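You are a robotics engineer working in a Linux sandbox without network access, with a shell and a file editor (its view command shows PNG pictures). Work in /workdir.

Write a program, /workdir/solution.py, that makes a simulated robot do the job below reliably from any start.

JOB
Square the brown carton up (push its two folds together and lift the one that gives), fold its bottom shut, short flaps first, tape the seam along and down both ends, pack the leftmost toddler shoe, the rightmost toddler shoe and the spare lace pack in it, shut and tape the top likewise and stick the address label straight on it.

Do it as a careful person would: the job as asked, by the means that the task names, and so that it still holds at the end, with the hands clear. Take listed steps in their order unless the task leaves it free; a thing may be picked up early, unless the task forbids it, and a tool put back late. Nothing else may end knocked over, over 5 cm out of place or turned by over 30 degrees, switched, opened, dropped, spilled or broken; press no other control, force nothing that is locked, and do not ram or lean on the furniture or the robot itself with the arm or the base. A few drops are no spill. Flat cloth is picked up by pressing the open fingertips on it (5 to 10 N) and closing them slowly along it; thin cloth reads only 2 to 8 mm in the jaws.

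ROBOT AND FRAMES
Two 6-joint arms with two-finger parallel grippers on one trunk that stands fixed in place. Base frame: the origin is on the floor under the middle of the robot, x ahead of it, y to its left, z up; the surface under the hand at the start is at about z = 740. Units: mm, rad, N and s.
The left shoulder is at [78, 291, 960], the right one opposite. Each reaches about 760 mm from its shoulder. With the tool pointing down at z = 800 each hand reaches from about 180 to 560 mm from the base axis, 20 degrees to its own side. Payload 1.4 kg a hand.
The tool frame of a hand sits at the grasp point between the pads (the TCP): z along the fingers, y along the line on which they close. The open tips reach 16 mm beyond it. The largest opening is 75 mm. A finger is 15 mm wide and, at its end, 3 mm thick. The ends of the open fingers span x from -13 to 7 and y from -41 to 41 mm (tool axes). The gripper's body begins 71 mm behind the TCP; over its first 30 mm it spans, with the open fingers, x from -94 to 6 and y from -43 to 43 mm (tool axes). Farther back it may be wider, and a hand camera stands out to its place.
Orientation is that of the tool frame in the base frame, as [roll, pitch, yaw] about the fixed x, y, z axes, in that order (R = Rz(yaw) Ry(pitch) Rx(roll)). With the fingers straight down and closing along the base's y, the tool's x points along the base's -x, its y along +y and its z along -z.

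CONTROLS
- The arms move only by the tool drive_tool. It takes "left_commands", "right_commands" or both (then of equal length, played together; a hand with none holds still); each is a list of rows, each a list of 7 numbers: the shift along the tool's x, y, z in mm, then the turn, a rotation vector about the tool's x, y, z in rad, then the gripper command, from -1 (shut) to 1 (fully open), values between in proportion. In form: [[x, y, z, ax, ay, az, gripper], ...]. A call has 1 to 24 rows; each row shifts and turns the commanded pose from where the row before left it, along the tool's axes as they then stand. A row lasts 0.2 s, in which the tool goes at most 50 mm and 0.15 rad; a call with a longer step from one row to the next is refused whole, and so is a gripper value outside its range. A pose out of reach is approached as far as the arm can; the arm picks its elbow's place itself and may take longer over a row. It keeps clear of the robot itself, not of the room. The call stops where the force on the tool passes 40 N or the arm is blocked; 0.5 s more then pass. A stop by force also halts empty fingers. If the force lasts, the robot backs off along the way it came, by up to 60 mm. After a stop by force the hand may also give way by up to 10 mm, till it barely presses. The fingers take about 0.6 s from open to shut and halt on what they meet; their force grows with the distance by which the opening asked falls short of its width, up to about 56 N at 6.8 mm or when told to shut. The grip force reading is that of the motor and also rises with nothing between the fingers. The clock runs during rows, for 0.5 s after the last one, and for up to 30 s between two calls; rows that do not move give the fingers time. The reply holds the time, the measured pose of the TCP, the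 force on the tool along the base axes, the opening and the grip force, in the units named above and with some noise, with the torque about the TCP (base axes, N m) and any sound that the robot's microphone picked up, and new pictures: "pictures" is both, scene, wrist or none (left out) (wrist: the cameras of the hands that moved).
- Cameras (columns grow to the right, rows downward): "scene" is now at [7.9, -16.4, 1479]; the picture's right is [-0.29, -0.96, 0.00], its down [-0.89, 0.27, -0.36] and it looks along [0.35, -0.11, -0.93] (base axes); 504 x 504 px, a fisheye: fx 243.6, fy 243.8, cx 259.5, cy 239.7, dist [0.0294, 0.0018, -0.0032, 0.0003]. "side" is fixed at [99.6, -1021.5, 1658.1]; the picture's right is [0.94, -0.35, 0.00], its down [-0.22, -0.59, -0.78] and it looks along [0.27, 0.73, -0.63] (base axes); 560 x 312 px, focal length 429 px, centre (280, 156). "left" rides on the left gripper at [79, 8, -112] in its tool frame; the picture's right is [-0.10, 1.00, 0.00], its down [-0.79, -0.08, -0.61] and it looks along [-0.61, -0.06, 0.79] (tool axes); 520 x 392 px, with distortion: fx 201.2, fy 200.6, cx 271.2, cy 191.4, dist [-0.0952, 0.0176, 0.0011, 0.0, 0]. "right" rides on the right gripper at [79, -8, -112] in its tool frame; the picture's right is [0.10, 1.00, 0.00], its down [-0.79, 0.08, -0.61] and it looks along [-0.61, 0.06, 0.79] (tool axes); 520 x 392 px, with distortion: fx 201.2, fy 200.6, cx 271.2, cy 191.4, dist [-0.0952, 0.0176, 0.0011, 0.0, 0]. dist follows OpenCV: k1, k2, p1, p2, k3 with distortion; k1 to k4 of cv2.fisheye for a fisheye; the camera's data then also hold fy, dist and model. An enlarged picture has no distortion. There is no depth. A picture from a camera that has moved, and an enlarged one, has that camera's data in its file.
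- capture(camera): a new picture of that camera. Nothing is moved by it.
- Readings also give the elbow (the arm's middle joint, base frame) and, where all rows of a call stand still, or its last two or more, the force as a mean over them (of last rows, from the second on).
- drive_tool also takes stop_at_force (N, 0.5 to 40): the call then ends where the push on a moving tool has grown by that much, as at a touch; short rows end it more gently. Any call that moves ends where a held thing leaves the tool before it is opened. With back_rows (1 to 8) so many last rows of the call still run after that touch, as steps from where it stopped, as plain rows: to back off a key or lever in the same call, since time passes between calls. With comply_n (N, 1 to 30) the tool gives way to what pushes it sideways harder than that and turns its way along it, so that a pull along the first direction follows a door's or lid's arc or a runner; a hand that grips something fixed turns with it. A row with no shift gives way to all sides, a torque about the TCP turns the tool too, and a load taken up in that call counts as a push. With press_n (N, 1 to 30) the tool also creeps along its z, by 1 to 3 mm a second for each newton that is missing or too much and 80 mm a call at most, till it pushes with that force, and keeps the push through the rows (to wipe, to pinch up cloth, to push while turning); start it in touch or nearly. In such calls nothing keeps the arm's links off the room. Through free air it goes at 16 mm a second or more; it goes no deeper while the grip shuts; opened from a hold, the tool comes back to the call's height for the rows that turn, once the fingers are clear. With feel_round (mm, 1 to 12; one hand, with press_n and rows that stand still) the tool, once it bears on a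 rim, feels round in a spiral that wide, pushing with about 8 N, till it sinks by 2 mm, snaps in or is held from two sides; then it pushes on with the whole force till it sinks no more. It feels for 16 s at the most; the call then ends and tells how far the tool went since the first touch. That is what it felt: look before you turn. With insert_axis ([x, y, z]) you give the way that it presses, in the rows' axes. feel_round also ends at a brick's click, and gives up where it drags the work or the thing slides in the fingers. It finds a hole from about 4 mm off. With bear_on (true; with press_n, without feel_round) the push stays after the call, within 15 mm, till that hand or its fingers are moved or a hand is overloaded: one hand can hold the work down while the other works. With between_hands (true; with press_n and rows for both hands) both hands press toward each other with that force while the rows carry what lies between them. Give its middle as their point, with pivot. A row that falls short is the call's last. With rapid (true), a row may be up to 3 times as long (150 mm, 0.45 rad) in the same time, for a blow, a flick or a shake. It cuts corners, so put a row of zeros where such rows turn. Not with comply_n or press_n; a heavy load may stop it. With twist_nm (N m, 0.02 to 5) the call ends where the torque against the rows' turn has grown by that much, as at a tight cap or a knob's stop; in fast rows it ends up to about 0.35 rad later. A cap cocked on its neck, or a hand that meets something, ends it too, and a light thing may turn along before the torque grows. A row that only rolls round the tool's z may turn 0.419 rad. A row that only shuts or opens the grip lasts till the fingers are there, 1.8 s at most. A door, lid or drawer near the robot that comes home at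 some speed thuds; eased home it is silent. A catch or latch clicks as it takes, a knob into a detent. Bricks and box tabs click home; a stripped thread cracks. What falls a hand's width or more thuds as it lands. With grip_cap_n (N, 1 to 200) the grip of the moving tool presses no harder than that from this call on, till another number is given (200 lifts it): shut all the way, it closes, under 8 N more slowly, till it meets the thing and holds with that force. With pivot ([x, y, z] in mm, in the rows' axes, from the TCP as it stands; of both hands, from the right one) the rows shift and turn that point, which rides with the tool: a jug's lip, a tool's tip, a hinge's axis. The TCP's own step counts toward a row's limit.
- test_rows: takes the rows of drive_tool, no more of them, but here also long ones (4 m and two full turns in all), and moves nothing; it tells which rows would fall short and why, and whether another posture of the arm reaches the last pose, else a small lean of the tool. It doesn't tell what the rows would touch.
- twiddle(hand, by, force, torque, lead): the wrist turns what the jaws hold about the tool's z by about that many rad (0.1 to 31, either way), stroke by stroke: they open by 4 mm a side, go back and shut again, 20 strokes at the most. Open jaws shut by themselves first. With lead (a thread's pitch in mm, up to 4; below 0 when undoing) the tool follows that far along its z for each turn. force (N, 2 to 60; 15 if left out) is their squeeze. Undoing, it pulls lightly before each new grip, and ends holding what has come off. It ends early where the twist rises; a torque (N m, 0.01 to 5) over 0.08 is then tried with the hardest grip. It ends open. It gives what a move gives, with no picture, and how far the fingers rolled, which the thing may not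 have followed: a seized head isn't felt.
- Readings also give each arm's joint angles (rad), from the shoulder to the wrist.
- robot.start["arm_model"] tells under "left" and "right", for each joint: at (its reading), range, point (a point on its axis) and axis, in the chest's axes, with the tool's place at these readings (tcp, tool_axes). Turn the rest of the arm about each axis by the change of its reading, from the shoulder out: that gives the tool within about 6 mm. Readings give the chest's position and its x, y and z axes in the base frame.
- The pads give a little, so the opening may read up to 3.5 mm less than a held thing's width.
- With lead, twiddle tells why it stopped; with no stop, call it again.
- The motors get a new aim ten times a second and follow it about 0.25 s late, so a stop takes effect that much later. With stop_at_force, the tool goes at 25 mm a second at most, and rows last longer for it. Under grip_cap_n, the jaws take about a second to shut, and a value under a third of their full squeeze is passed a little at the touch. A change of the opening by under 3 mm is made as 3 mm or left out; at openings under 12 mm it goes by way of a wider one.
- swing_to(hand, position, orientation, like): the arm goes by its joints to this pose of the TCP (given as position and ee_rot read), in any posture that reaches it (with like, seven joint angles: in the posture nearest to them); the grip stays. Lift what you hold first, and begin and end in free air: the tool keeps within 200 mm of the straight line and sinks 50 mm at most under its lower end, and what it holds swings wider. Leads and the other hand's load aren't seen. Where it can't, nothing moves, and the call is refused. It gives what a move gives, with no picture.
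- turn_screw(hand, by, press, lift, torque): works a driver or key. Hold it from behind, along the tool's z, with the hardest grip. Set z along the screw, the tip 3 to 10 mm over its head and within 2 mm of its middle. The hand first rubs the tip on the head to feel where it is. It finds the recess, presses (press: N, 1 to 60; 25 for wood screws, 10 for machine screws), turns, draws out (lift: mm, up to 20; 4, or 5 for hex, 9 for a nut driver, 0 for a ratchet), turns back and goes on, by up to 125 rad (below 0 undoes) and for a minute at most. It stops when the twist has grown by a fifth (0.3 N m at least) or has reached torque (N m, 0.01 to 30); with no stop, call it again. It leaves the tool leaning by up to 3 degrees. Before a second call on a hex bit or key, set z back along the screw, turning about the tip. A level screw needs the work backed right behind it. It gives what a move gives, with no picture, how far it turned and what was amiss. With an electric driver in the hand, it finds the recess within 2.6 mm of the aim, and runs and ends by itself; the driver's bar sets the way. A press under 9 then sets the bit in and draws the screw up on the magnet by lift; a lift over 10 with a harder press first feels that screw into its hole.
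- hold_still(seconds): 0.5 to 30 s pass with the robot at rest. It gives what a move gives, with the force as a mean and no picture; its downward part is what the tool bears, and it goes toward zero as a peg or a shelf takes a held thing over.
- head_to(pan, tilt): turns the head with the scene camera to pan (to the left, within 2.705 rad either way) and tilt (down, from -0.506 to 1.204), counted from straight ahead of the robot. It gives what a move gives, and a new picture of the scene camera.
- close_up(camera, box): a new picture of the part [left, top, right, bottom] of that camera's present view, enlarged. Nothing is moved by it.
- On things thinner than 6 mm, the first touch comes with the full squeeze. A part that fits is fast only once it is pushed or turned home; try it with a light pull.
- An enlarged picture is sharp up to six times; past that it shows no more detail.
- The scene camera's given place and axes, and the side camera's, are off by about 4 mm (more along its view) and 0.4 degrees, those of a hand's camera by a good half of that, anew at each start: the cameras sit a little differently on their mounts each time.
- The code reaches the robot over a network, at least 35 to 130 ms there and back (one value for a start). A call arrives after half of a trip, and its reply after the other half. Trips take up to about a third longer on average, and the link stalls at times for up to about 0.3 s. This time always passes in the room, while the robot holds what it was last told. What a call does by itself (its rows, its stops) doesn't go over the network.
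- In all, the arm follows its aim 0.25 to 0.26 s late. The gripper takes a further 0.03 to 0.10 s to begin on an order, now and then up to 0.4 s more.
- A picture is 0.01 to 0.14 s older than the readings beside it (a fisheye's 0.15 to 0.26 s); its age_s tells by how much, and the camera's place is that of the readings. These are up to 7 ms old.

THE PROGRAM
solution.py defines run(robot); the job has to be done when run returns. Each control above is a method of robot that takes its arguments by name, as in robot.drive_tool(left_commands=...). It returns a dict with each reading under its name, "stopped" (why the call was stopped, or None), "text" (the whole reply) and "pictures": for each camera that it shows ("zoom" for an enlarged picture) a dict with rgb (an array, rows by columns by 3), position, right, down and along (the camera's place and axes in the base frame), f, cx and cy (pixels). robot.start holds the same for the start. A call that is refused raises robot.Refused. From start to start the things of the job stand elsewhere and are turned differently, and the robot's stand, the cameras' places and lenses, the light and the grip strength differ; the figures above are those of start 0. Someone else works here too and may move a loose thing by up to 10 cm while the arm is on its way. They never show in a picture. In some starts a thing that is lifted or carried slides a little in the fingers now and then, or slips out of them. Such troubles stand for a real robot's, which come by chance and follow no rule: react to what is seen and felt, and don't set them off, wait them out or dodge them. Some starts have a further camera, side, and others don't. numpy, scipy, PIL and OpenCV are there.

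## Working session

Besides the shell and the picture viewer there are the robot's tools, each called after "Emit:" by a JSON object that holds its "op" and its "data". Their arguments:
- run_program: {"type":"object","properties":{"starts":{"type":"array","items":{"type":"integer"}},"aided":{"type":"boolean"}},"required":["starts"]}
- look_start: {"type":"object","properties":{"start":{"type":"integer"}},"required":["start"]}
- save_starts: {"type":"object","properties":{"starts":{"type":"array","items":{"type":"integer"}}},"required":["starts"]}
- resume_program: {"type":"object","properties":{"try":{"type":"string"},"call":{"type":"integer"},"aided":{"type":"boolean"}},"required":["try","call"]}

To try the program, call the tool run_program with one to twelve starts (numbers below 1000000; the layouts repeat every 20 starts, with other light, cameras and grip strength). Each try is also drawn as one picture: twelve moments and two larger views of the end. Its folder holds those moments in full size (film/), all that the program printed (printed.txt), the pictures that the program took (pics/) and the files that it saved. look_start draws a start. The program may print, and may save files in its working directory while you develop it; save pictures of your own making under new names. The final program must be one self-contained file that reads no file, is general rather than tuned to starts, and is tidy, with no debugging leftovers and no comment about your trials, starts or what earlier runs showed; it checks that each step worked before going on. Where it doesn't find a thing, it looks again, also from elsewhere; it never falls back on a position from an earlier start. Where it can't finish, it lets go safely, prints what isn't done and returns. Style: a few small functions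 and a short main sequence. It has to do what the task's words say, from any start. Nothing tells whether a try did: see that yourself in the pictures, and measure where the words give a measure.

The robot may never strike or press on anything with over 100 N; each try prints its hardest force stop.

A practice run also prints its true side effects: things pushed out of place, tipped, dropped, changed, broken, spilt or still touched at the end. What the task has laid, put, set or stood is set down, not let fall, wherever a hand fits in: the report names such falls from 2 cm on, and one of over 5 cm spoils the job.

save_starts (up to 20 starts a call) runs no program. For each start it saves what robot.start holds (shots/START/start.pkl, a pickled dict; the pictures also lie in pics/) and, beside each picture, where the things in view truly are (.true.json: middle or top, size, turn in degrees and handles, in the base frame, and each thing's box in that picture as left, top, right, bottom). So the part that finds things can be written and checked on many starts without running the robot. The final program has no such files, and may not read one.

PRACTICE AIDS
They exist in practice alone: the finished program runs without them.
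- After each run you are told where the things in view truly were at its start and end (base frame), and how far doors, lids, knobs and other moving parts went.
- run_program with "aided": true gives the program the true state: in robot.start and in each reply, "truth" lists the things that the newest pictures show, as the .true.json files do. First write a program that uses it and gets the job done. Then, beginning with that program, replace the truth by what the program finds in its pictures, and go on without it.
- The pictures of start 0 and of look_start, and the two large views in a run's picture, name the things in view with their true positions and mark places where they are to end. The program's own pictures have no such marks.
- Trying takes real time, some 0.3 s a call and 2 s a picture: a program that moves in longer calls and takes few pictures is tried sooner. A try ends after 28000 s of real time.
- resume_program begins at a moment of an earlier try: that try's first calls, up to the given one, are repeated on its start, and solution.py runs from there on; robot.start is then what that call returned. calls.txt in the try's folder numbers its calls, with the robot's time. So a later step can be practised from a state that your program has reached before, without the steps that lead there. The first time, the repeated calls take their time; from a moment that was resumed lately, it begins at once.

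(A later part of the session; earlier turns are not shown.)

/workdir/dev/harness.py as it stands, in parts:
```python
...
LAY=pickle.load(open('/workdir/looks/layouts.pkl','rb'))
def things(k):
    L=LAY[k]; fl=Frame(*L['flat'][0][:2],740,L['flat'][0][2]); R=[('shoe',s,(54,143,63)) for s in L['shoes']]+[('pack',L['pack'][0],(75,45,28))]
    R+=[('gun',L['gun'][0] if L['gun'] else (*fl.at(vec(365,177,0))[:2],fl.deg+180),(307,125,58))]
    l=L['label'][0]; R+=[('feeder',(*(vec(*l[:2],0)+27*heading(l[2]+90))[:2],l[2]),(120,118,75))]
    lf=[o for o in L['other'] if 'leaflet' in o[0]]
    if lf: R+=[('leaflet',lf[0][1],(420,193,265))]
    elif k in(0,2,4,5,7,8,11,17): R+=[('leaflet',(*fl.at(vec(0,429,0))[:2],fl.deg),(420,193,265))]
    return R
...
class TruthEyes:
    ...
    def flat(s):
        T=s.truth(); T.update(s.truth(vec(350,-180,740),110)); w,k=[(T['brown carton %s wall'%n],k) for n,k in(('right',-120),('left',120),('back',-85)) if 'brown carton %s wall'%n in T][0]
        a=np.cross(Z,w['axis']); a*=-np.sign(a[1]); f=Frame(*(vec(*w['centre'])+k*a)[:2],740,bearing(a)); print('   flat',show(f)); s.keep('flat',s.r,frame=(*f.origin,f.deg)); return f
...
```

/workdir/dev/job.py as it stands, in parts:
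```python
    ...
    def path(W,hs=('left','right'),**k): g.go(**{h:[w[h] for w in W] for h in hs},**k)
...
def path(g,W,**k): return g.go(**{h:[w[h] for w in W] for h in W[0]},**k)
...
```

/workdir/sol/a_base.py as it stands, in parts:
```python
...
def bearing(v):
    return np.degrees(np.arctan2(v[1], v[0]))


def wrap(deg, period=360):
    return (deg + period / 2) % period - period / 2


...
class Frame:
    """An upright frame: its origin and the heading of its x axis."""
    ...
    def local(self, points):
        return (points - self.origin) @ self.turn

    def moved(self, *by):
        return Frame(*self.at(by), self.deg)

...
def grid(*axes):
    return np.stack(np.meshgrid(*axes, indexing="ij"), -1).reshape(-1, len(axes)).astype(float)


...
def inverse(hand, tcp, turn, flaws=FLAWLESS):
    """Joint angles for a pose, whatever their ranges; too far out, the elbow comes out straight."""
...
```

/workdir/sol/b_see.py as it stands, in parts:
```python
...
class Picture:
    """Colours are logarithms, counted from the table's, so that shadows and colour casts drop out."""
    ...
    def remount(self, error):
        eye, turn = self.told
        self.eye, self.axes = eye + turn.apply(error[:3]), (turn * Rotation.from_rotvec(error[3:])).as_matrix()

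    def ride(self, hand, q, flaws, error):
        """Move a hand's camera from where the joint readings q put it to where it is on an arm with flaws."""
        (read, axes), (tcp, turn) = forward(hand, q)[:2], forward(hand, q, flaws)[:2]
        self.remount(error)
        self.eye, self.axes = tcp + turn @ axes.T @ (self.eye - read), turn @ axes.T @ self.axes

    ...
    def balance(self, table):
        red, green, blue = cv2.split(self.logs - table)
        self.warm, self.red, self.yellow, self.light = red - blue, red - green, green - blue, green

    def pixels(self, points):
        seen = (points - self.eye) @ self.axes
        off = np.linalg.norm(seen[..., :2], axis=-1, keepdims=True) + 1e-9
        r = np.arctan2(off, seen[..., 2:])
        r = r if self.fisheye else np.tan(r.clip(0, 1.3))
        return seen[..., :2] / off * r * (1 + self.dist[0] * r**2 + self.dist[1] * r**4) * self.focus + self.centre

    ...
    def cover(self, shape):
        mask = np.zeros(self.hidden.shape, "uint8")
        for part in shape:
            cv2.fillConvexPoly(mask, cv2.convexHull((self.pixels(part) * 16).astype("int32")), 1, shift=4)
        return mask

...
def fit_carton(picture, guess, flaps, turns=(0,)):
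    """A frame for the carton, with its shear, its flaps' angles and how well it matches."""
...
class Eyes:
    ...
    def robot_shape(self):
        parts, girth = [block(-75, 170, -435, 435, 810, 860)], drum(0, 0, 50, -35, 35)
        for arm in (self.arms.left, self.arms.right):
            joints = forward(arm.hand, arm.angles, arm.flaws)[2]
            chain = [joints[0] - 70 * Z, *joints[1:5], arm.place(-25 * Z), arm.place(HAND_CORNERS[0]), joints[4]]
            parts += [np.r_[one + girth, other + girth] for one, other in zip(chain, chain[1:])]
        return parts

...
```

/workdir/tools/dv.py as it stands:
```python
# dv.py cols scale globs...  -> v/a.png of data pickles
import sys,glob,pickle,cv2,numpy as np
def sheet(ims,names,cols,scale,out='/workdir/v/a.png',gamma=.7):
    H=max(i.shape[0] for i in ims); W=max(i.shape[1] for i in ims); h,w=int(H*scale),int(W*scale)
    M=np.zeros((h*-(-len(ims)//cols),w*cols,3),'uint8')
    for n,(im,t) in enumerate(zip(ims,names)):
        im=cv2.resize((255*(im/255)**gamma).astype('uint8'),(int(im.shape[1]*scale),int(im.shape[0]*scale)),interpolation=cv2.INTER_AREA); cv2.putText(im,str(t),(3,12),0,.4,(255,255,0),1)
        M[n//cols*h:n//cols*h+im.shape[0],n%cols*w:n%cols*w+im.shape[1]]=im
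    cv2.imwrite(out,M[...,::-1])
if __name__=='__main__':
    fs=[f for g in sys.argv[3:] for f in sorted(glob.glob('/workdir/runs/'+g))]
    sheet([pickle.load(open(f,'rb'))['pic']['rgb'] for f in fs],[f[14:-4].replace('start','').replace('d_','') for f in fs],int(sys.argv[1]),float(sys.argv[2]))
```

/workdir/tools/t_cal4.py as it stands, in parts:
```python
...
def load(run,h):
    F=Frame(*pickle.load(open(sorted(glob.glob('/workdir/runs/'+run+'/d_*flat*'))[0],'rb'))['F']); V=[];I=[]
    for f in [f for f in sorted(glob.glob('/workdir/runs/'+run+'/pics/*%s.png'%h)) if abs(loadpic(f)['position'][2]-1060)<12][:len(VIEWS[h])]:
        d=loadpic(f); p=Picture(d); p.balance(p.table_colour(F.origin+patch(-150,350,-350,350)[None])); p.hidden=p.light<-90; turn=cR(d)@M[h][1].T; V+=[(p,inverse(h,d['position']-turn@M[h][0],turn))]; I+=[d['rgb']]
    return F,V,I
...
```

```bash
cd /workdir; cat > /tmp/a.py <<'E'
import sys; sys.path.insert(0,'dev')
from harness import *
for k in range(20):
    print(k,*['%s(%d,%d,%d)'%(n[:2],*p) for n,p,s in things(k)],'flat(%d,%d,%d)'%tuple(LAY[k]['flat'][0]), [ (o[0],*map(int,o[1][:2])) for o in LAY[k]['other'] if 'leaflet' not in o[0] and abs(o[1][1])<620 and 100<o[1][0]<800])
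E
python3 /tmp/a.py; cat tools/t_box.py tools/t_label.py tools/t_tape.py
```

```text
0 sh(511,138,-123) sh(458,65,-129) pa(656,110,-42) gu(212,-561,54) fe(632,-11,-126) le(632,-411,-126) flat(283,-161,-126) [('label feeder', 633, -11)]
1 sh(593,121,-120) sh(548,36,-142) pa(519,246,-28) gu(324,-558,39) fe(754,6,-142) flat(402,-198,-148) []
2 sh(526,-23,-140) sh(455,-77,-146) pa(412,104,46) gu(37,-604,37) fe(600,-201,-143) le(482,-583,-143) flat(222,-242,-143) [('label feeder', 599, -201)]
3 sh(570,231,-128) sh(501,129,-113) pa(434,261,-31) gu(242,-484,49) fe(699,24,-102) flat(386,-126,-102) []
4 sh(625,13,-142) sh(551,-38,-148) pa(563,138,-80) gu(107,-543,35) fe(690,-169,-145) le(553,-544,-145) flat(310,-191,-145) [('label feeder', 689, -168)]
5 sh(539,-40,-136) sh(471,-98,-142) pa(561,63,-48) gu(89,-649,41) fe(622,-214,-139) le(527,-602,-139) flat(248,-276,-139) [('label feeder', 622, -214)]
6 sh(585,53,-135) sh(472,11,-118) pa(477,171,84) gu(155,-615,50) fe(640,-147,-96) le(556,-511,-145) flat(305,-214,-107) [('label feeder', 640, -147)]
7 sh(590,62,-132) sh(527,-2,-138) pa(679,78,140) gu(187,-582,45) fe(688,-105,-135) le(622,-500,-135) flat(319,-196,-135) [('label feeder', 687, -104)]
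8 sh(606,-82,-146) sh(529,-128,-152) pa(454,-3,-85) gu(59,-609,31) fe(660,-267,-149) le(504,-634,-149) flat(280,-267,-149) [('label feeder', 660, -266)]
9 sh(691,-25,-150) sh(583,-84,-173) pa(580,84,-132) gu(248,-510,21) fe(711,-259,-180) flat(284,-134,-142) []
10 sh(574,270,-112) sh(498,157,-126) pa(444,300,-126) gu(353,-396,38) fe(657,68,-144) flat(357,-88,-102) [('label feeder', 657, 69)]
11 sh(616,-38,-144) sh(541,-87,-150) pa(526,75,-131) gu(84,-580,33) fe(675,-221,-147) le(530,-593,-147) flat(296,-233,-147) []
12 sh(754,61,-154) sh(647,-16,-147) pa(623,146,-81) gu(231,-458,11) fe(784,-146,-135) le(622,-501,-150) flat(426,-199,-149) []
13 sh(363,347,-113) sh(344,223,-93) pa(221,252,59) gu(488,-441,75) fe(588,130,-97) flat(418,-58,-75) [('label feeder', 588, 131)]
14 sh(419,314,-83) sh(484,159,-104) pa(309,202,-87) gu(483,-478,83) fe(664,111,-89) flat(386,-109,-96) []
15 sh(592,221,-146) sh(578,85,-137) pa(460,154,-67) gu(303,-511,50) fe(717,-77,-101) flat(336,-125,-110) []
16 sh(535,156,-134) sh(468,67,-128) pa(369,140,39) gu(196,-548,38) fe(689,-38,-131) le(621,-360,-130) flat(373,-184,-109) []
17 sh(548,229,-100) sh(527,142,-106) pa(382,179,-106) gu(540,-528,77) fe(718,136,-103) le(867,-229,-103) flat(449,-133,-103) []
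18 sh(492,310,-106) sh(450,218,-104) pa(360,388,-94) gu(500,-429,108) fe(665,211,-120) flat(383,-72,-80) [('label feeder', 665, 212)]
19 sh(498,277,-106) sh(561,121,-113) pa(371,143,-107) gu(417,-491,63) fe(755,59,-98) flat(437,-128,-120) []
import sys; sys.path.insert(0,'/workdir/dev')
from mock import *
_p=S.posture; worst={}
def post(h,g,*a):
    q=_p(h,g,*a); worst[h]=max(worst.get(h,0),round(np.degrees(np.linalg.norm(turn_between(g.turn,forward(h,q)[1]))))); return q
S.posture=post
stiff(); S.print=lambda *a,**k:None; Arm.strain=lambda s:NIL; Arms.grip=lambda s,h,j,m=0:4
for k in map(int,sys.argv[2:]):
    m=Mock(); arms=Arms(m); e=TruthEyes(None); e.layout(k); e.carton=lambda f=0:e.box; e.tape_on=lambda *a:.3; rest_hands(arms); T=things(k); m.log=[]
    for i in map(int,sys.argv[1].split(',')):
        name,fn,*a=STEPS[i]; e.box=station(e,ON_BOTTOM if "top" in name else ON_END if "its bottom" in name else ON_FLAPS)
        try: worst.clear(); fn(arms,e,*a); report(m,T,'%d %s '%(k,show(e.box))+name+str({h[0]:v for h,v in worst.items() if v>4}),lim=15)
        except Trouble as x: print('   ',name,x)
import sys; sys.path.insert(0,'/workdir/dev')
from mock import *
_p=S.posture; worst={}
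def post(h,g,*a):
    q=_p(h,g,*a)
    if on[0]: worst[h]=max(worst.get(h,0),round(np.degrees(np.linalg.norm(turn_between(g.turn,forward(h,q)[1])))))
    return q
S.posture=post; on=[1]
_h=S.label_hold; got=[]
def lh(*a):
    on[0]=0; got.append(_h(*a)); on[0]=1; return got[-1]
S.label_hold=lh
stiff(); S.print=lambda *a,**k:None; Arm.strain=lambda s:NIL; Arms.grip=lambda s,h,j,m=0:.3
for k in map(int,sys.argv[1:]):
    m=Mock(); arms=Arms(m); e=TruthEyes(None); e.layout(k); e.carton=lambda f=0:e.box; rest_hands(arms); m.log=[]; e.box=station(e,ON_BOTTOM); l=LAY[k]['label'][0]
    T=[t for t in things(k) if t[0] not in('shoe','pack','feeder')]
    S.look_for=lambda *a:Frame(*l[:2],740,l[2]+90)
    try: worst.clear(); stick_label(arms,e); report(m,T,'%d %s '%(k,tuple(got[-1]))+str({h[0]:v for h,v in worst.items() if v>3}),lim=25)
    except Trouble as x: print(k,got[-1],x)
import sys; sys.path.insert(0,'/workdir/dev')
from mock import *
import harness
stiff(); th=things
for z in (ON_FLAPS,ON_BOTTOM):
  if z==ON_BOTTOM: harness.things=lambda k:[t for t in th(k) if t[0] not in('shoe','pack')]
  for k in map(int,sys.argv[1:]):
    m=Mock(); arms=Arms(m); e=TruthEyes(None); e.layout(k); rest_hands(arms); T=[t for t in things(k) if t[0] in('feeder','leaflet')]; box=station(e,z); R=Roller(arms,box)
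    g=[t for t in things(k) if t[0]=='gun'][0][1]; gun=Frame(*g[:2],740,g[2]); arms.travel(at_gun(gun,230)); m.log=[]
    arms.move(straddle(box,95),straddle(box,0)); R.hover(125); arms.move(*[R.goal(*a) for a in ((165,95,92),(163,-12,92),(135,-12,92),(135,70,92),(60,65,88))]); arms.move(straddle(box,35),side_hold(box,35),side_hold(box,0))
    arms.move(*[R.goal(*a) for a in ((20,65,74),(-20,65,60),(-65,65,41),(-110,65,22),(-140,40,18),(-140,15,21),(-140,-13,34),(-140,-13,58),(-160,-13,38),(-170,90,38,NIL,-35))],speed=15); R.hover(100); arms.travel(at_gun(gun,230))
    import io,contextlib
    with contextlib.redirect_stdout(io.StringIO()): W=report(m,T,gun=True)
    o=' '.join('%s %d@%d'%(k,*v) for k,v in W.items() if v[0]<(5 if k in('ql','qr','mast','plate','hands') else 25))
    if o: print(k,show(box),o)
```

```bash
cd /workdir; grep -il "slip\|left the\|leaves\|no longer" runs/*/printed.txt runs/*/calls.txt | head; grep -h "TROUBLE" runs/*/printed.txt | sed 's/[0-9.]\+/N/g' | sort | uniq -c | sort -rn | head -30; head -5 runs/093_start41/calls.txt; cat runs/093_start41/printed.txt
```

```text
      5 TROUBLE an arm fell short
      4 TROUBLE the right hand doesn't bear where it should
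      3 TROUBLE the right hand missed the flap
      3 TROUBLE the carton hasn't turned
      3 TROUBLE the carton hasn't swung round
      3 TROUBLE stopped in row N (right hand): the force on the tool passed its limit at N N (the readings are from after the stop); the commanded pose is now the measured one
      3 TROUBLE end
      2 TROUBLE stopped in row N (left hand): the force on the tool passed its limit at N N (the readings are from after the stop); the commanded pose is now the measured one
      2 TROUBLE stopped in row N (left hand): the arm was blocked; the commanded pose is now the measured one
      1 TROUBLE the left hand doesn't bear where it should
      1 TROUBLE the fingertips aren't at the folds
      1 TROUBLE the carton doesn't stay square
      1 TROUBLE stopped in row N (right hand): the arm was blocked; the commanded pose is now the measured one
1 1.3 s head_to
2 2.6 s head_to
3 6.2 s drive_tool
4 6.3 s close_up
5 6.8 s close_up
   z shoe err [-3. -4. -6.]  q1.07/0.65
== 0look_round: call 8 t6
   left 0.1 1.1 -0.2 1.7 0.5 -1.4 1.8 -1.5 -3.1 0.3 -1.8 0.97
== 1calibrate: call 25 t33
   right 0.2 0.9 0.9 1.0 -0.8 -2.3 2.2 -5.0 -14.5 0.7 -3.0 0.94
== 2calibrate: call 43 t65
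   span 16.5 -23.312123271088808
   box (362,-168,829,-94) th88 
== 3square_up: call 88 t185
   ! 97 left hand out of reach, approached as far as the arm can: row 1 (row 1: the arm can't take that pose from this posture; short by 0.0 mm and 0.052 rad)
   box (422,-175,876,-48) th75 
== 4stand_up: call 101 t216
   box (416,-194,877,-40) th82 bb-8
   box (431,-185,876,-47) th88 bb-8 lb22 ERR [7. 2.] 1 q1.00/0.80
    > (431,-187,878,-46) th88 bb-8 lb158
== 5fold_left_flap: call 130 t271
   box (425,-185,876,-46) th88 bb-8 lb100
    > (422,-185,876,-45) th88 bb-8 lb90 rb100
    > (423,-188,882,-45) th88 bb-8 lb162 rb163
== 6fold_right_flap: call 156 t315
   box (420,-184,876,-46) th88 lb104 rb104
   box (423,-182,877,-46) th88 lb102 rb102
    > (422,-187,881,-46) th89 bb82 lb96 rb94
    > (422,-187,876,-46) th89 bb45 lb96 rb94
== 7roll_flap: call 171 t349
   box (422,-187,876,-46) th89 lb96 rb94
   box (423,-186,876,-46) th89 bb45 lb96 rb94 q1.00/0.78
   box (429,-181,876,-50) th90 bb45 lb96 rb94 q1.00/0.76
    > (439,-178,884,-47) th89 bb45 fb82 lb96 rb94
    > (436,-176,876,-48) th88 bb45 fb46 lb96 rb94
== 8roll_flap: call 188 t384
   box (435,-176,876,-48) th88 fb46 rb94
   r tape gun err [-0. -3. -1.] 
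   box (436,-176,876,-48) th88 bb90 fb90 lb96 rb94
   roller off -3 err 1 m0.68
   ! 265 heard: snap
    > (439,-176,876,-46) th88 bb90 fb90 lb96 rb94
    > (439,-176,876,-46) th88 bb90 fb90 lb96 rb94
    > (439,-176,876,-46) th88 bb90 fb90 lb96 rb94
   box (439,-176,876,-46) th88 fb90 rb94
   tape 1.0
== 9tape: call 280 t551
    > c [ 440. -174.  877.] phi -0 b -0
    > c [ 450. -199.  937.] phi 49 b -5
    > c [ 489. -236.  904.] phi 65 b 0
   box (457,-209,864,-146) th88 fb90 lb94 ERR [-2.  1.] -85
   tape 0.0
== 10turn_on_end: call 295 t582
   box (457,-209,864,-146) th88 fb90 lb94 ERR [-1.  1.] -85
    > c [ 454. -205.  866.] phi 92 b -1
    > c [ 377. -137.  792.] phi -180 b 0
   box (377,-137,792,-51) th88 
== 11turn_on_bottom: call 310 t610
   l shoe err [1. 1. 0.] 
   l shoe err [-0.  1.  4.] 
   tilt 36 miss [ 1.3 -0.4  0.7]
   width 45.4
   in [ 1.6 -0.2 -3.3]
   down [-2.6  1.5 -3.3]
    in box [(47, 31, -13, 0), (-30, 233, -21, 0)]
== 12pack: call 329 t651
   box (392,-139,792,-49) th88 
   l shoe err [-1.  4.  4.] 
   tilt 36 miss [-0.5 -2.8 -0.7]
   width 44.2
   in [-0.5 -1.5 -0.4]
   down [ 0.9  1.3 -2.3]
    in box [(47, 32, -13, 0), (49, -32, -13, 0)]
== 13pack: call 348 t690
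   box (393,-146,792,-49) th88 
   l lace pack err [ 6.  0. -1.] 
   tilt 40 miss [ 0.5 -1.6  0.1]
   width 44.0
   in [-1.2  4.3 -9.1]
   down [-1.3  2.8 -9.3]
    in box [(46, 32, -13, 0), (49, -33, -13, 0), (79, 4, 7, 21)]
== 14pack: call 365 t726
   box (394,-147,792,-49) th88 
   box (425,-169,792,-50) th88 bb90 fb90 lb90 rb90
    > (461,-211,794,-52) th88 bb90 lb90 lt6 rb90 rt28
== 15fold_left_flap: call 391 t771
   box (449,-204,792,-54) th88 fb90 lb90 rb90 rt12 q1.00/0.78
    > (451,-206,792,-55) th88 fb90 lb90 lt97 rb90 rt13
== 16fold_right_flap: call 408 t796
   box (451,-206,792,-55) th88 fb90 lb90 lt50 rb90 rt13 q1.00/0.72
    > (451,-206,792,-55) th88 bb90 fb90 lb90 lt86 rt13
   bear right 22 [0.2 1.5 0.5]
    > (416,-222,792,-34) th88 bb90 fb90 lb90 lt103 rt13
TROUBLE the left hand doesn't bear where it should
    > (416,-222,792,-34) th88 bb90 fb90 lb90 lt103 rt13
```

```bash
cd /workdir; python3 tools/dv.py 3 0.9 '096*/d_58[89]*' '096*/d_59*' '096*/d_600*'; cat > /tmp/a.py <<'E'
import sys; sys.path.insert(0,'dev')
from full import *
from t_carton import *
import inspect; print(inspect.getsource(loadpic))
E
python3 /tmp/a.py; cat tools/t_carton.py | head -50
```

```text
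def loadpic(f):
    p=json.load(open(f[:-4]+'.json')); p['rgb']=np.array(Image.open(f).convert('RGB')); return p

import sys,time; sys.path[:0]=['/workdir/dev','/workdir/tools']
from harness import *
from dv import sheet
from PIL import Image
def loadpic(f):
    p=json.load(open(f[:-4]+'.json')); p['rgb']=np.array(Image.open(f).convert('RGB')); return p
class FA:
    def __init__(s,run):
        s.left,s.right=[types.SimpleNamespace(hand=h) for h in SIDE]; s.set(pickle.load(open(sorted(glob.glob(run+'/d_*'))[0],'rb')))
        s.pic=loadpic([f for f in sorted(glob.glob(run+'/pics/*_scene.png')) if '/000' not in f][0])
    def set(s,d):
        s.pic=d['pic']
        for a in(s.left,s.right): a.tcp,a.turn,_=d['arms'][a.hand]; a.place=lambda at=TIP,a=a:a.tcp+a.turn@at; a.flaws=FLAWLESS; a.angles=inverse(a.hand,a.tcp,a.turn)
    def __getitem__(s,h): return getattr(s,h)
    def call(s,n,**k): return dict(pictures={c:s.pic for c in('scene','zoom','left','right')})
def draw(rgb,p,shape):
    im=rgb.copy()
    for part in shape: cv2.polylines(im,[cv2.convexHull(p.pixels(part).round().astype('int32'))],True,(0,255,0))
    return im
last={}
S.seen=lambda n,p,F,s,m:last.update(p=p,F=F,s=s,m=m)
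if __name__=='__main__':
  ims=[];N=[]
  for run in sorted(glob.glob('/workdir/runs/'+sys.argv[1])):
    fs=sorted(glob.glob(run+'/d_*box*'))
    if not fs: continue
    A=FA(run); e=Eyes(A); print(run[14:],e.error*[1,1,1,57,57,57])
    for f in fs:
        d=pickle.load(open(f,'rb')); A.set(d); z=min((ON_SIDE,ON_FLAPS,ON_BOTTOM),key=lambda z:abs(z-d['c'][2])); T=Frame(*d['c'][:2],z,wrap(bearing(d['a'])+55,180)-55)
        now={t['name']:t.get('now') for t in d['truth']}; fl=[now.get('brown carton %s bottom flap'%n) for n in('left','right','back','front')]
        g=T.moved(40,-30,0); g=Frame(*g.origin,g.deg+8); t0=time.time(); e.carton(g,[0 if x is None else 45*round(x/45) for x in fl]); F=last['F']
        print(f[-11:-8],T.local(F.origin)[:2],'%.1f'%(F.deg-T.deg),'sh %.0f/%.0f'%(F.shear,np.degrees(np.arcsin(d['a']@d['b']))),F.flaps.round(),fl,'%.2f %.1fs'%(last['m'],time.time()-t0))
        ims.append(draw(d['pic']['rgb'],last['p'],F.at(carton_shape(z,F.shear,F.flaps)))); N.append(f[-11:-8])
  sheet(ims[:12],N,4,.6)
```

View /workdir/v/a.png

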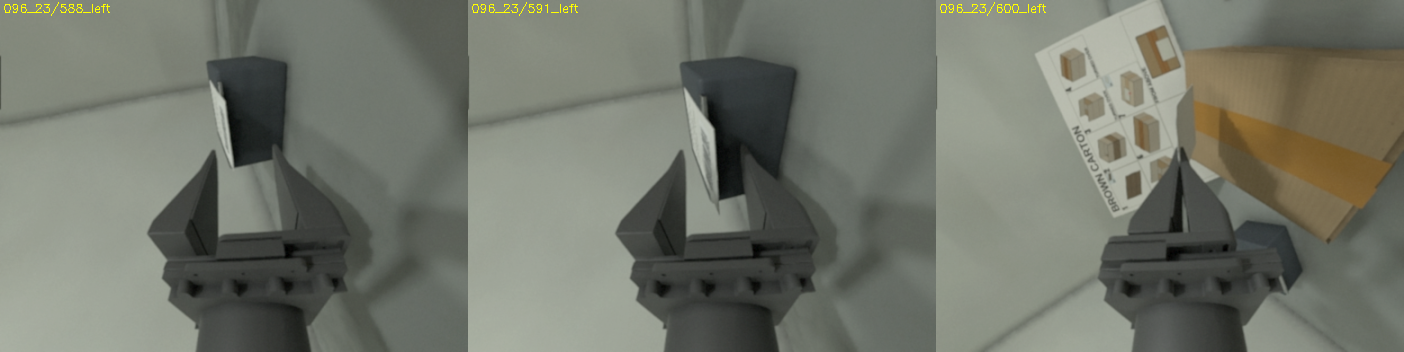

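```bash
cd /workdir; cat > /tmp/a.py <<'E'
import sys; sys.path.insert(0,'dev')
from full import *
d=pickle.load(open('runs/096_start23/d_591_left.pkl','rb'))
h=open('runs/096_start23/ck_19tape.pkl','rb'); pickle.load(h); n,L,R,e,v=pickle.load(h)
p=Picture(d['pic']); tcp,turn,_=d['arms']['left']; p.ride('left',inverse('left',tcp,turn,L.flaws),L.flaws,e['errors']['left'])
T={t['name']:t for t in d['truth']}; print({k:(t['centre'],t['size'],t['yaw']) for k,t in T.items()})
l=T['address label']; F=Frame(*l['centre'][:2],740,l['yaw']+90)
G=grid(np.arange(-80,100,1.),np.arange(-70,71,1.),[0,72,76]); px=p.pixels(F.at(G))
for nm,uv,z in(('bar end',(704,97),72),('body corner',(795,68),0),('label near corner',(714,131),76),('label other corner',(719,212),76)):
    uv=vec((uv[0]-468)/.9,uv[1]/.9)
    for y in (-38,38,45,59):
        m=(G[:,1]==y)&(G[:,2]==z); i=np.linalg.norm(px[m]-uv,axis=1); 
        if i.min()<14: print(nm,G[m][i.argmin()],i.min().round(1))
print(F.local(tcp+turn@vec(-3,0,16)))
# flap estimates
for run in ('093_start41','093_start22','095_start23'):
    h=open(sorted(glob.glob('runs/%s/ck_*'%run),key=os.path.getmtime)[-1],'rb'); pickle.load(h); n,L,R,e,v=pickle.load(h)
    E=Eyes.__new__(Eyes); E.__dict__.update(e); E.arms=types.SimpleNamespace(left=L,right=R)
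    for f in sorted(glob.glob('runs/%s/d_*box*'%run)):
        d=pickle.load(open(f,'rb'))
        if 'c' not in d or min(abs(d['c'][2]-z) for z in(ON_FLAPS,ON_BOTTOM))>6: continue
        for a in(L,R): a.tcp,a.turn,_=d['arms'][a.hand]; a.angles=inverse(a.hand,a.tcp,a.turn,a.flaws)
        p=Picture(d['pic']); p.remount(E.errors['scene']); p.balance(E.table); p.hidden=p.cover(E.robot_shape())>0
        z=ON_FLAPS if d['c'][2]>830 else ON_BOTTOM; T=Frame(*d['c'][:2],z,wrap(bearing(d['a'])+60,180)-60); s='b' if z==ON_FLAPS else 't'
        fl=[d['now'].get(n+s,np.nan) for n in('lrbf' if s=='b' else 'rlbf')]
        F=fit_carton(p,T.moved(5,5,0),tuple(0 if x!=x else min(90,45*round(x/45)) for x in fl)); F2=fit_carton(p,T.moved(5,5,0),(60,60,20,20))
        print(f[-11:-8],np.round(fl),F.flaps.round(),F2.flaps.round())
E
python3 /tmp/a.py
```

```text
Traceback (most recent call last):
  File "/tmp/a.py", line 6, in <module>
    T={t['name']:t for t in d['truth']}; print({k:(t['centre'],t['size'],t['yaw']) for k,t in T.items()})
                                                               ~^^^^^^^^
KeyError: 'size'
```

```bash
cd /workdir; sed -i "s/t\['size'\],t\['yaw'\])/t.get('yaw'))/" /tmp/a.py; python3 /tmp/a.py
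```

```text
{'brown carton': ([366.0, -242.0, 792.0], 132.0), 'toddler shoe': ([436.0, -232.0, 778.0], -143.0), 'spare lace pack': ([487.0, -234.0, 789.0], -48.0), 'address label': ([673.0, 30.0, 815.0], -102.0), 'label feeder': ([699.0, 24.0, 777.0], -102.0), 'brown carton back wall': ([493.0, -124.0, 792.0], None), 'brown carton back top flap': ([461.0, -153.0, 843.0], None), 'brown carton back bottom flap': ([461.0, -153.0, 742.0], None), 'red tape gun': ([240.0, -488.0, 769.0], 46.0), 'brown carton right top flap': ([377.0, -124.0, 836.0], None), 'brown carton right bottom flap': ([377.0, -124.0, 745.0], None), 'brown carton right wall': ([348.0, -92.0, 792.0], None), 'brown carton left top flap': ([482.0, -242.0, 839.0], None), 'brown carton left bottom flap': ([482.0, -242.0, 745.0], None), 'brown carton left wall': ([511.0, -273.0, 792.0], None)}
bar end [ 26. -38.  72.] 0.8
label near corner [-41. -38.  76.] 11.0
label other corner [-45.  38.  76.] 10.5
label other corner [-40.  45.  76.] 8.6
label other corner [-29.  59.  76.] 5.3
[-18.9  -2.   79.8]
101 [ 0. -0. nan  0.] [ 2.  2. -7.  1.] [57. 62.  4. 47.]
102 [ 0. -0. nan  0.] [ 1.  3. -5.  0.] [59. 57.  5. 41.]
108 [ 0. -1. -8.  0.] [  1. -16.  -5.   1.] [57. 65.  9. 26.]
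114 [22.  0. -8.  0.] [ 19. -13.  -5.   1.] [60. 61. -3. 36.]
131 [100.  -1.  -8.   0.] [103.  -1.  -5.   0.] [61. 60. -6. 38.]
158 [104. 104.  nan   0.] [106.  82.  -6.  -0.] [79. 72. -5. -0.]
163 [102. 102.  -2.   0.] [102.  83.   1.  -0.] [102.  53.   2.  -1.]
173 [96. 94. nan  0.] [97. 86. 36.  1.] [96. 44. 42.  1.]
178 [96. 94. 45.  1.] [98. 88. 46.  2.] [82. 44. 43.  2.]
180 [96. 94. 45.  1.] [100.  88.  46.   2.] [86. 43. 46.  2.]
190 [nan 94. nan 46.] [-12.  85.  38.  56.] [69. 49. 46. 14.]
197 [nan 94. nan 46.] [-11.  89.  31.  55.] [75. 44. 46. 17.]
205 [96. 94. 90. 90.] [90. 90. 93. 97.] [61. 63. 28.  9.]
279 [nan 94. nan 90.] [-24.  89.  28.  96.] [76. 62. 28.  6.]
281 [nan 94. nan 90.] [-24.  88.  27.  97.] [69. 56. 27.  7.]
310 [ 1. -0. nan  1.] [38.  5.  5. 58.] [62. 96.  5. 49.]
311 [ 1. -0. nan  1.] [39.  5.  5. 58.] [61. 90.  5. 50.]
330 [ 1. -1. nan  1.] [18.  4.  3. 30.] [52. 62.  4. 28.]
349 [ 1. -1. nan  0.] [16.  4.  3.  2.] [64. 70.  4. 30.]
366 [ 1. -2. nan  0.] [15.  4.  3.  1.] [81. 63.  4.  2.]
374 [ 1. -2. -0.  0.] [8. 3. 3. 1.] [65. 65.  4.  2.]
392 [12.  2. -0.  0.] [16.  3.  5.  0.] [21. 62. 63.  1.]
409 [13. 50. -0.  0.] [17. 46.  5. -0.] [85. 66.  4. -1.]
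104 [ 0. -0. -9.  0.] [ 0.  3. -7.  0.] [60. 60.  6. 44.]
105 [ 0. -0. -9.  0.] [ 1.  3. -7. -0.] [61. 77.  3. 49.]
112 [ 0. -0. -9.  0.] [ 1.  2. -6.  0.] [54. 60. 15. 38.]
120 [23.  1. -9.  0.] [25.  3. -6.  1.] [73. 62. -5. 35.]
137 [93. -0. -9.  0.] [95. -0. -6. -0.] [64. 61. 14. 31.]
165 [ 98.  92. -11.   0.] [102.  90.  -7.  -1.] [71. 62. -8. 41.]
170 [98. 92. -3.  0.] [99. 90.  1. -1.] [61. 65.  1. 42.]
172 [98. 92. -3.  0.] [101.  88.   1.  -1.] [62. 62.  1. 52.]
182 [98. 92. 44.  0.] [100.  90.  47.   0.] [92. 41. 25. -0.]
187 [98. 92. 44.  1.] [100.  90.  46.   2.] [85. 38. 26. 43.]
189 [98. 92. 44.  2.] [98. 86. 47.  2.] [83. 43. 44. 35.]
199 [98. 92. 44. 46.] [96. 87. 46. 49.] [74. 44. 46. 48.]
217 [98. 92. 90. 90.] [92. 90. 96. 83.] [53. 53. 26. 45.]
291 [98. 92. 90. 90.] [88. 88. 97. 92.] [81. 47. 24. 37.]
293 [98. 92. 90. 90.] [90. 90. 98. 91.] [75. 46. 25. 35.]
323 [ 1.  2. -0.  1.] [44.  6.  3. 61.] [61. 95.  4. 54.]
324 [ 1.  2. -0.  1.] [47.  6.  3. 60.] [61. 56.  5. 53.]
343 [ 1.  2. -1.  1.] [13.  7.  2. 40.] [50. 84.  2. 43.]
362 [ 1.  2. -1.  1.] [15.  7.  2.  6.] [23. 66. 53. 10.]
381 [ 1.  2. -1.  1.] [16.  7.  1.  8.] [32. 62. 52. 10.]
389 [ 1. -1. -1.  1.] [ 7. -6.  2.  4.] [49. 60.  4. 37.]
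407 [13.  1. -1.  1.] [14.  3.  4.  2.] [63. 63.  5. 35.]
423 [13. 50. -1.  1.] [14. 46.  4.  0.] [102.  66.   3.   0.]
362 [ 1.  1. nan  0.] [19.  3.  4.  0.] [76. 63.  4.  1.]
368 [ 1. -1. -0.  0.] [3. 5. 3. 1.] [77. 69.  4.  2.]
398 [95. -1. -0.  0.] [97.  3.  5. -0.] [69. 66.  6.  1.]
425 [nan nan nan  0.] [26. 35.  3.  0.] [77. 64.  4. -0.]
432 [95. 49. -1.  0.] [94. 43.  3. -0.] [71. 66.  3. -0.]
434 [95. 49.  0.  0.] [94. 47.  3.  0.] [85. 56.  4. -0.]
436 [95. 49.  1.  0.] [93. 48.  5. -0.] [74. 59.  5. -0.]
460 [nan 85. nan  0.] [48. 86. 33. -0.] [61. 82. 33.  2.]
467 [95. 85. 46.  0.] [89. 84. 47.  2.] [66. 80. 45.  3.]
469 [95. 85. 45.  0.] [92. 85. 46.  3.] [85. 81. 33.  3.]
478 [nan 88. nan 45.] [-3. 90. 34. 51.] [86. 86. 34. 47.]
479 [nan 88. nan 45.] [-4. 90. 34. 52.] [86. 86. 44. 47.]
485 [95. 88. 47. 45.] [89. 89. 46. 45.] [56. 83. 47. 45.]
487 [95. 88. 45. 45.] [91. 89. 50. 46.] [54. 46. 38. 45.]
489 [95. 88. 45. 45.] [91. 87. 57. 45.] [69. 39. 50. 45.]
```

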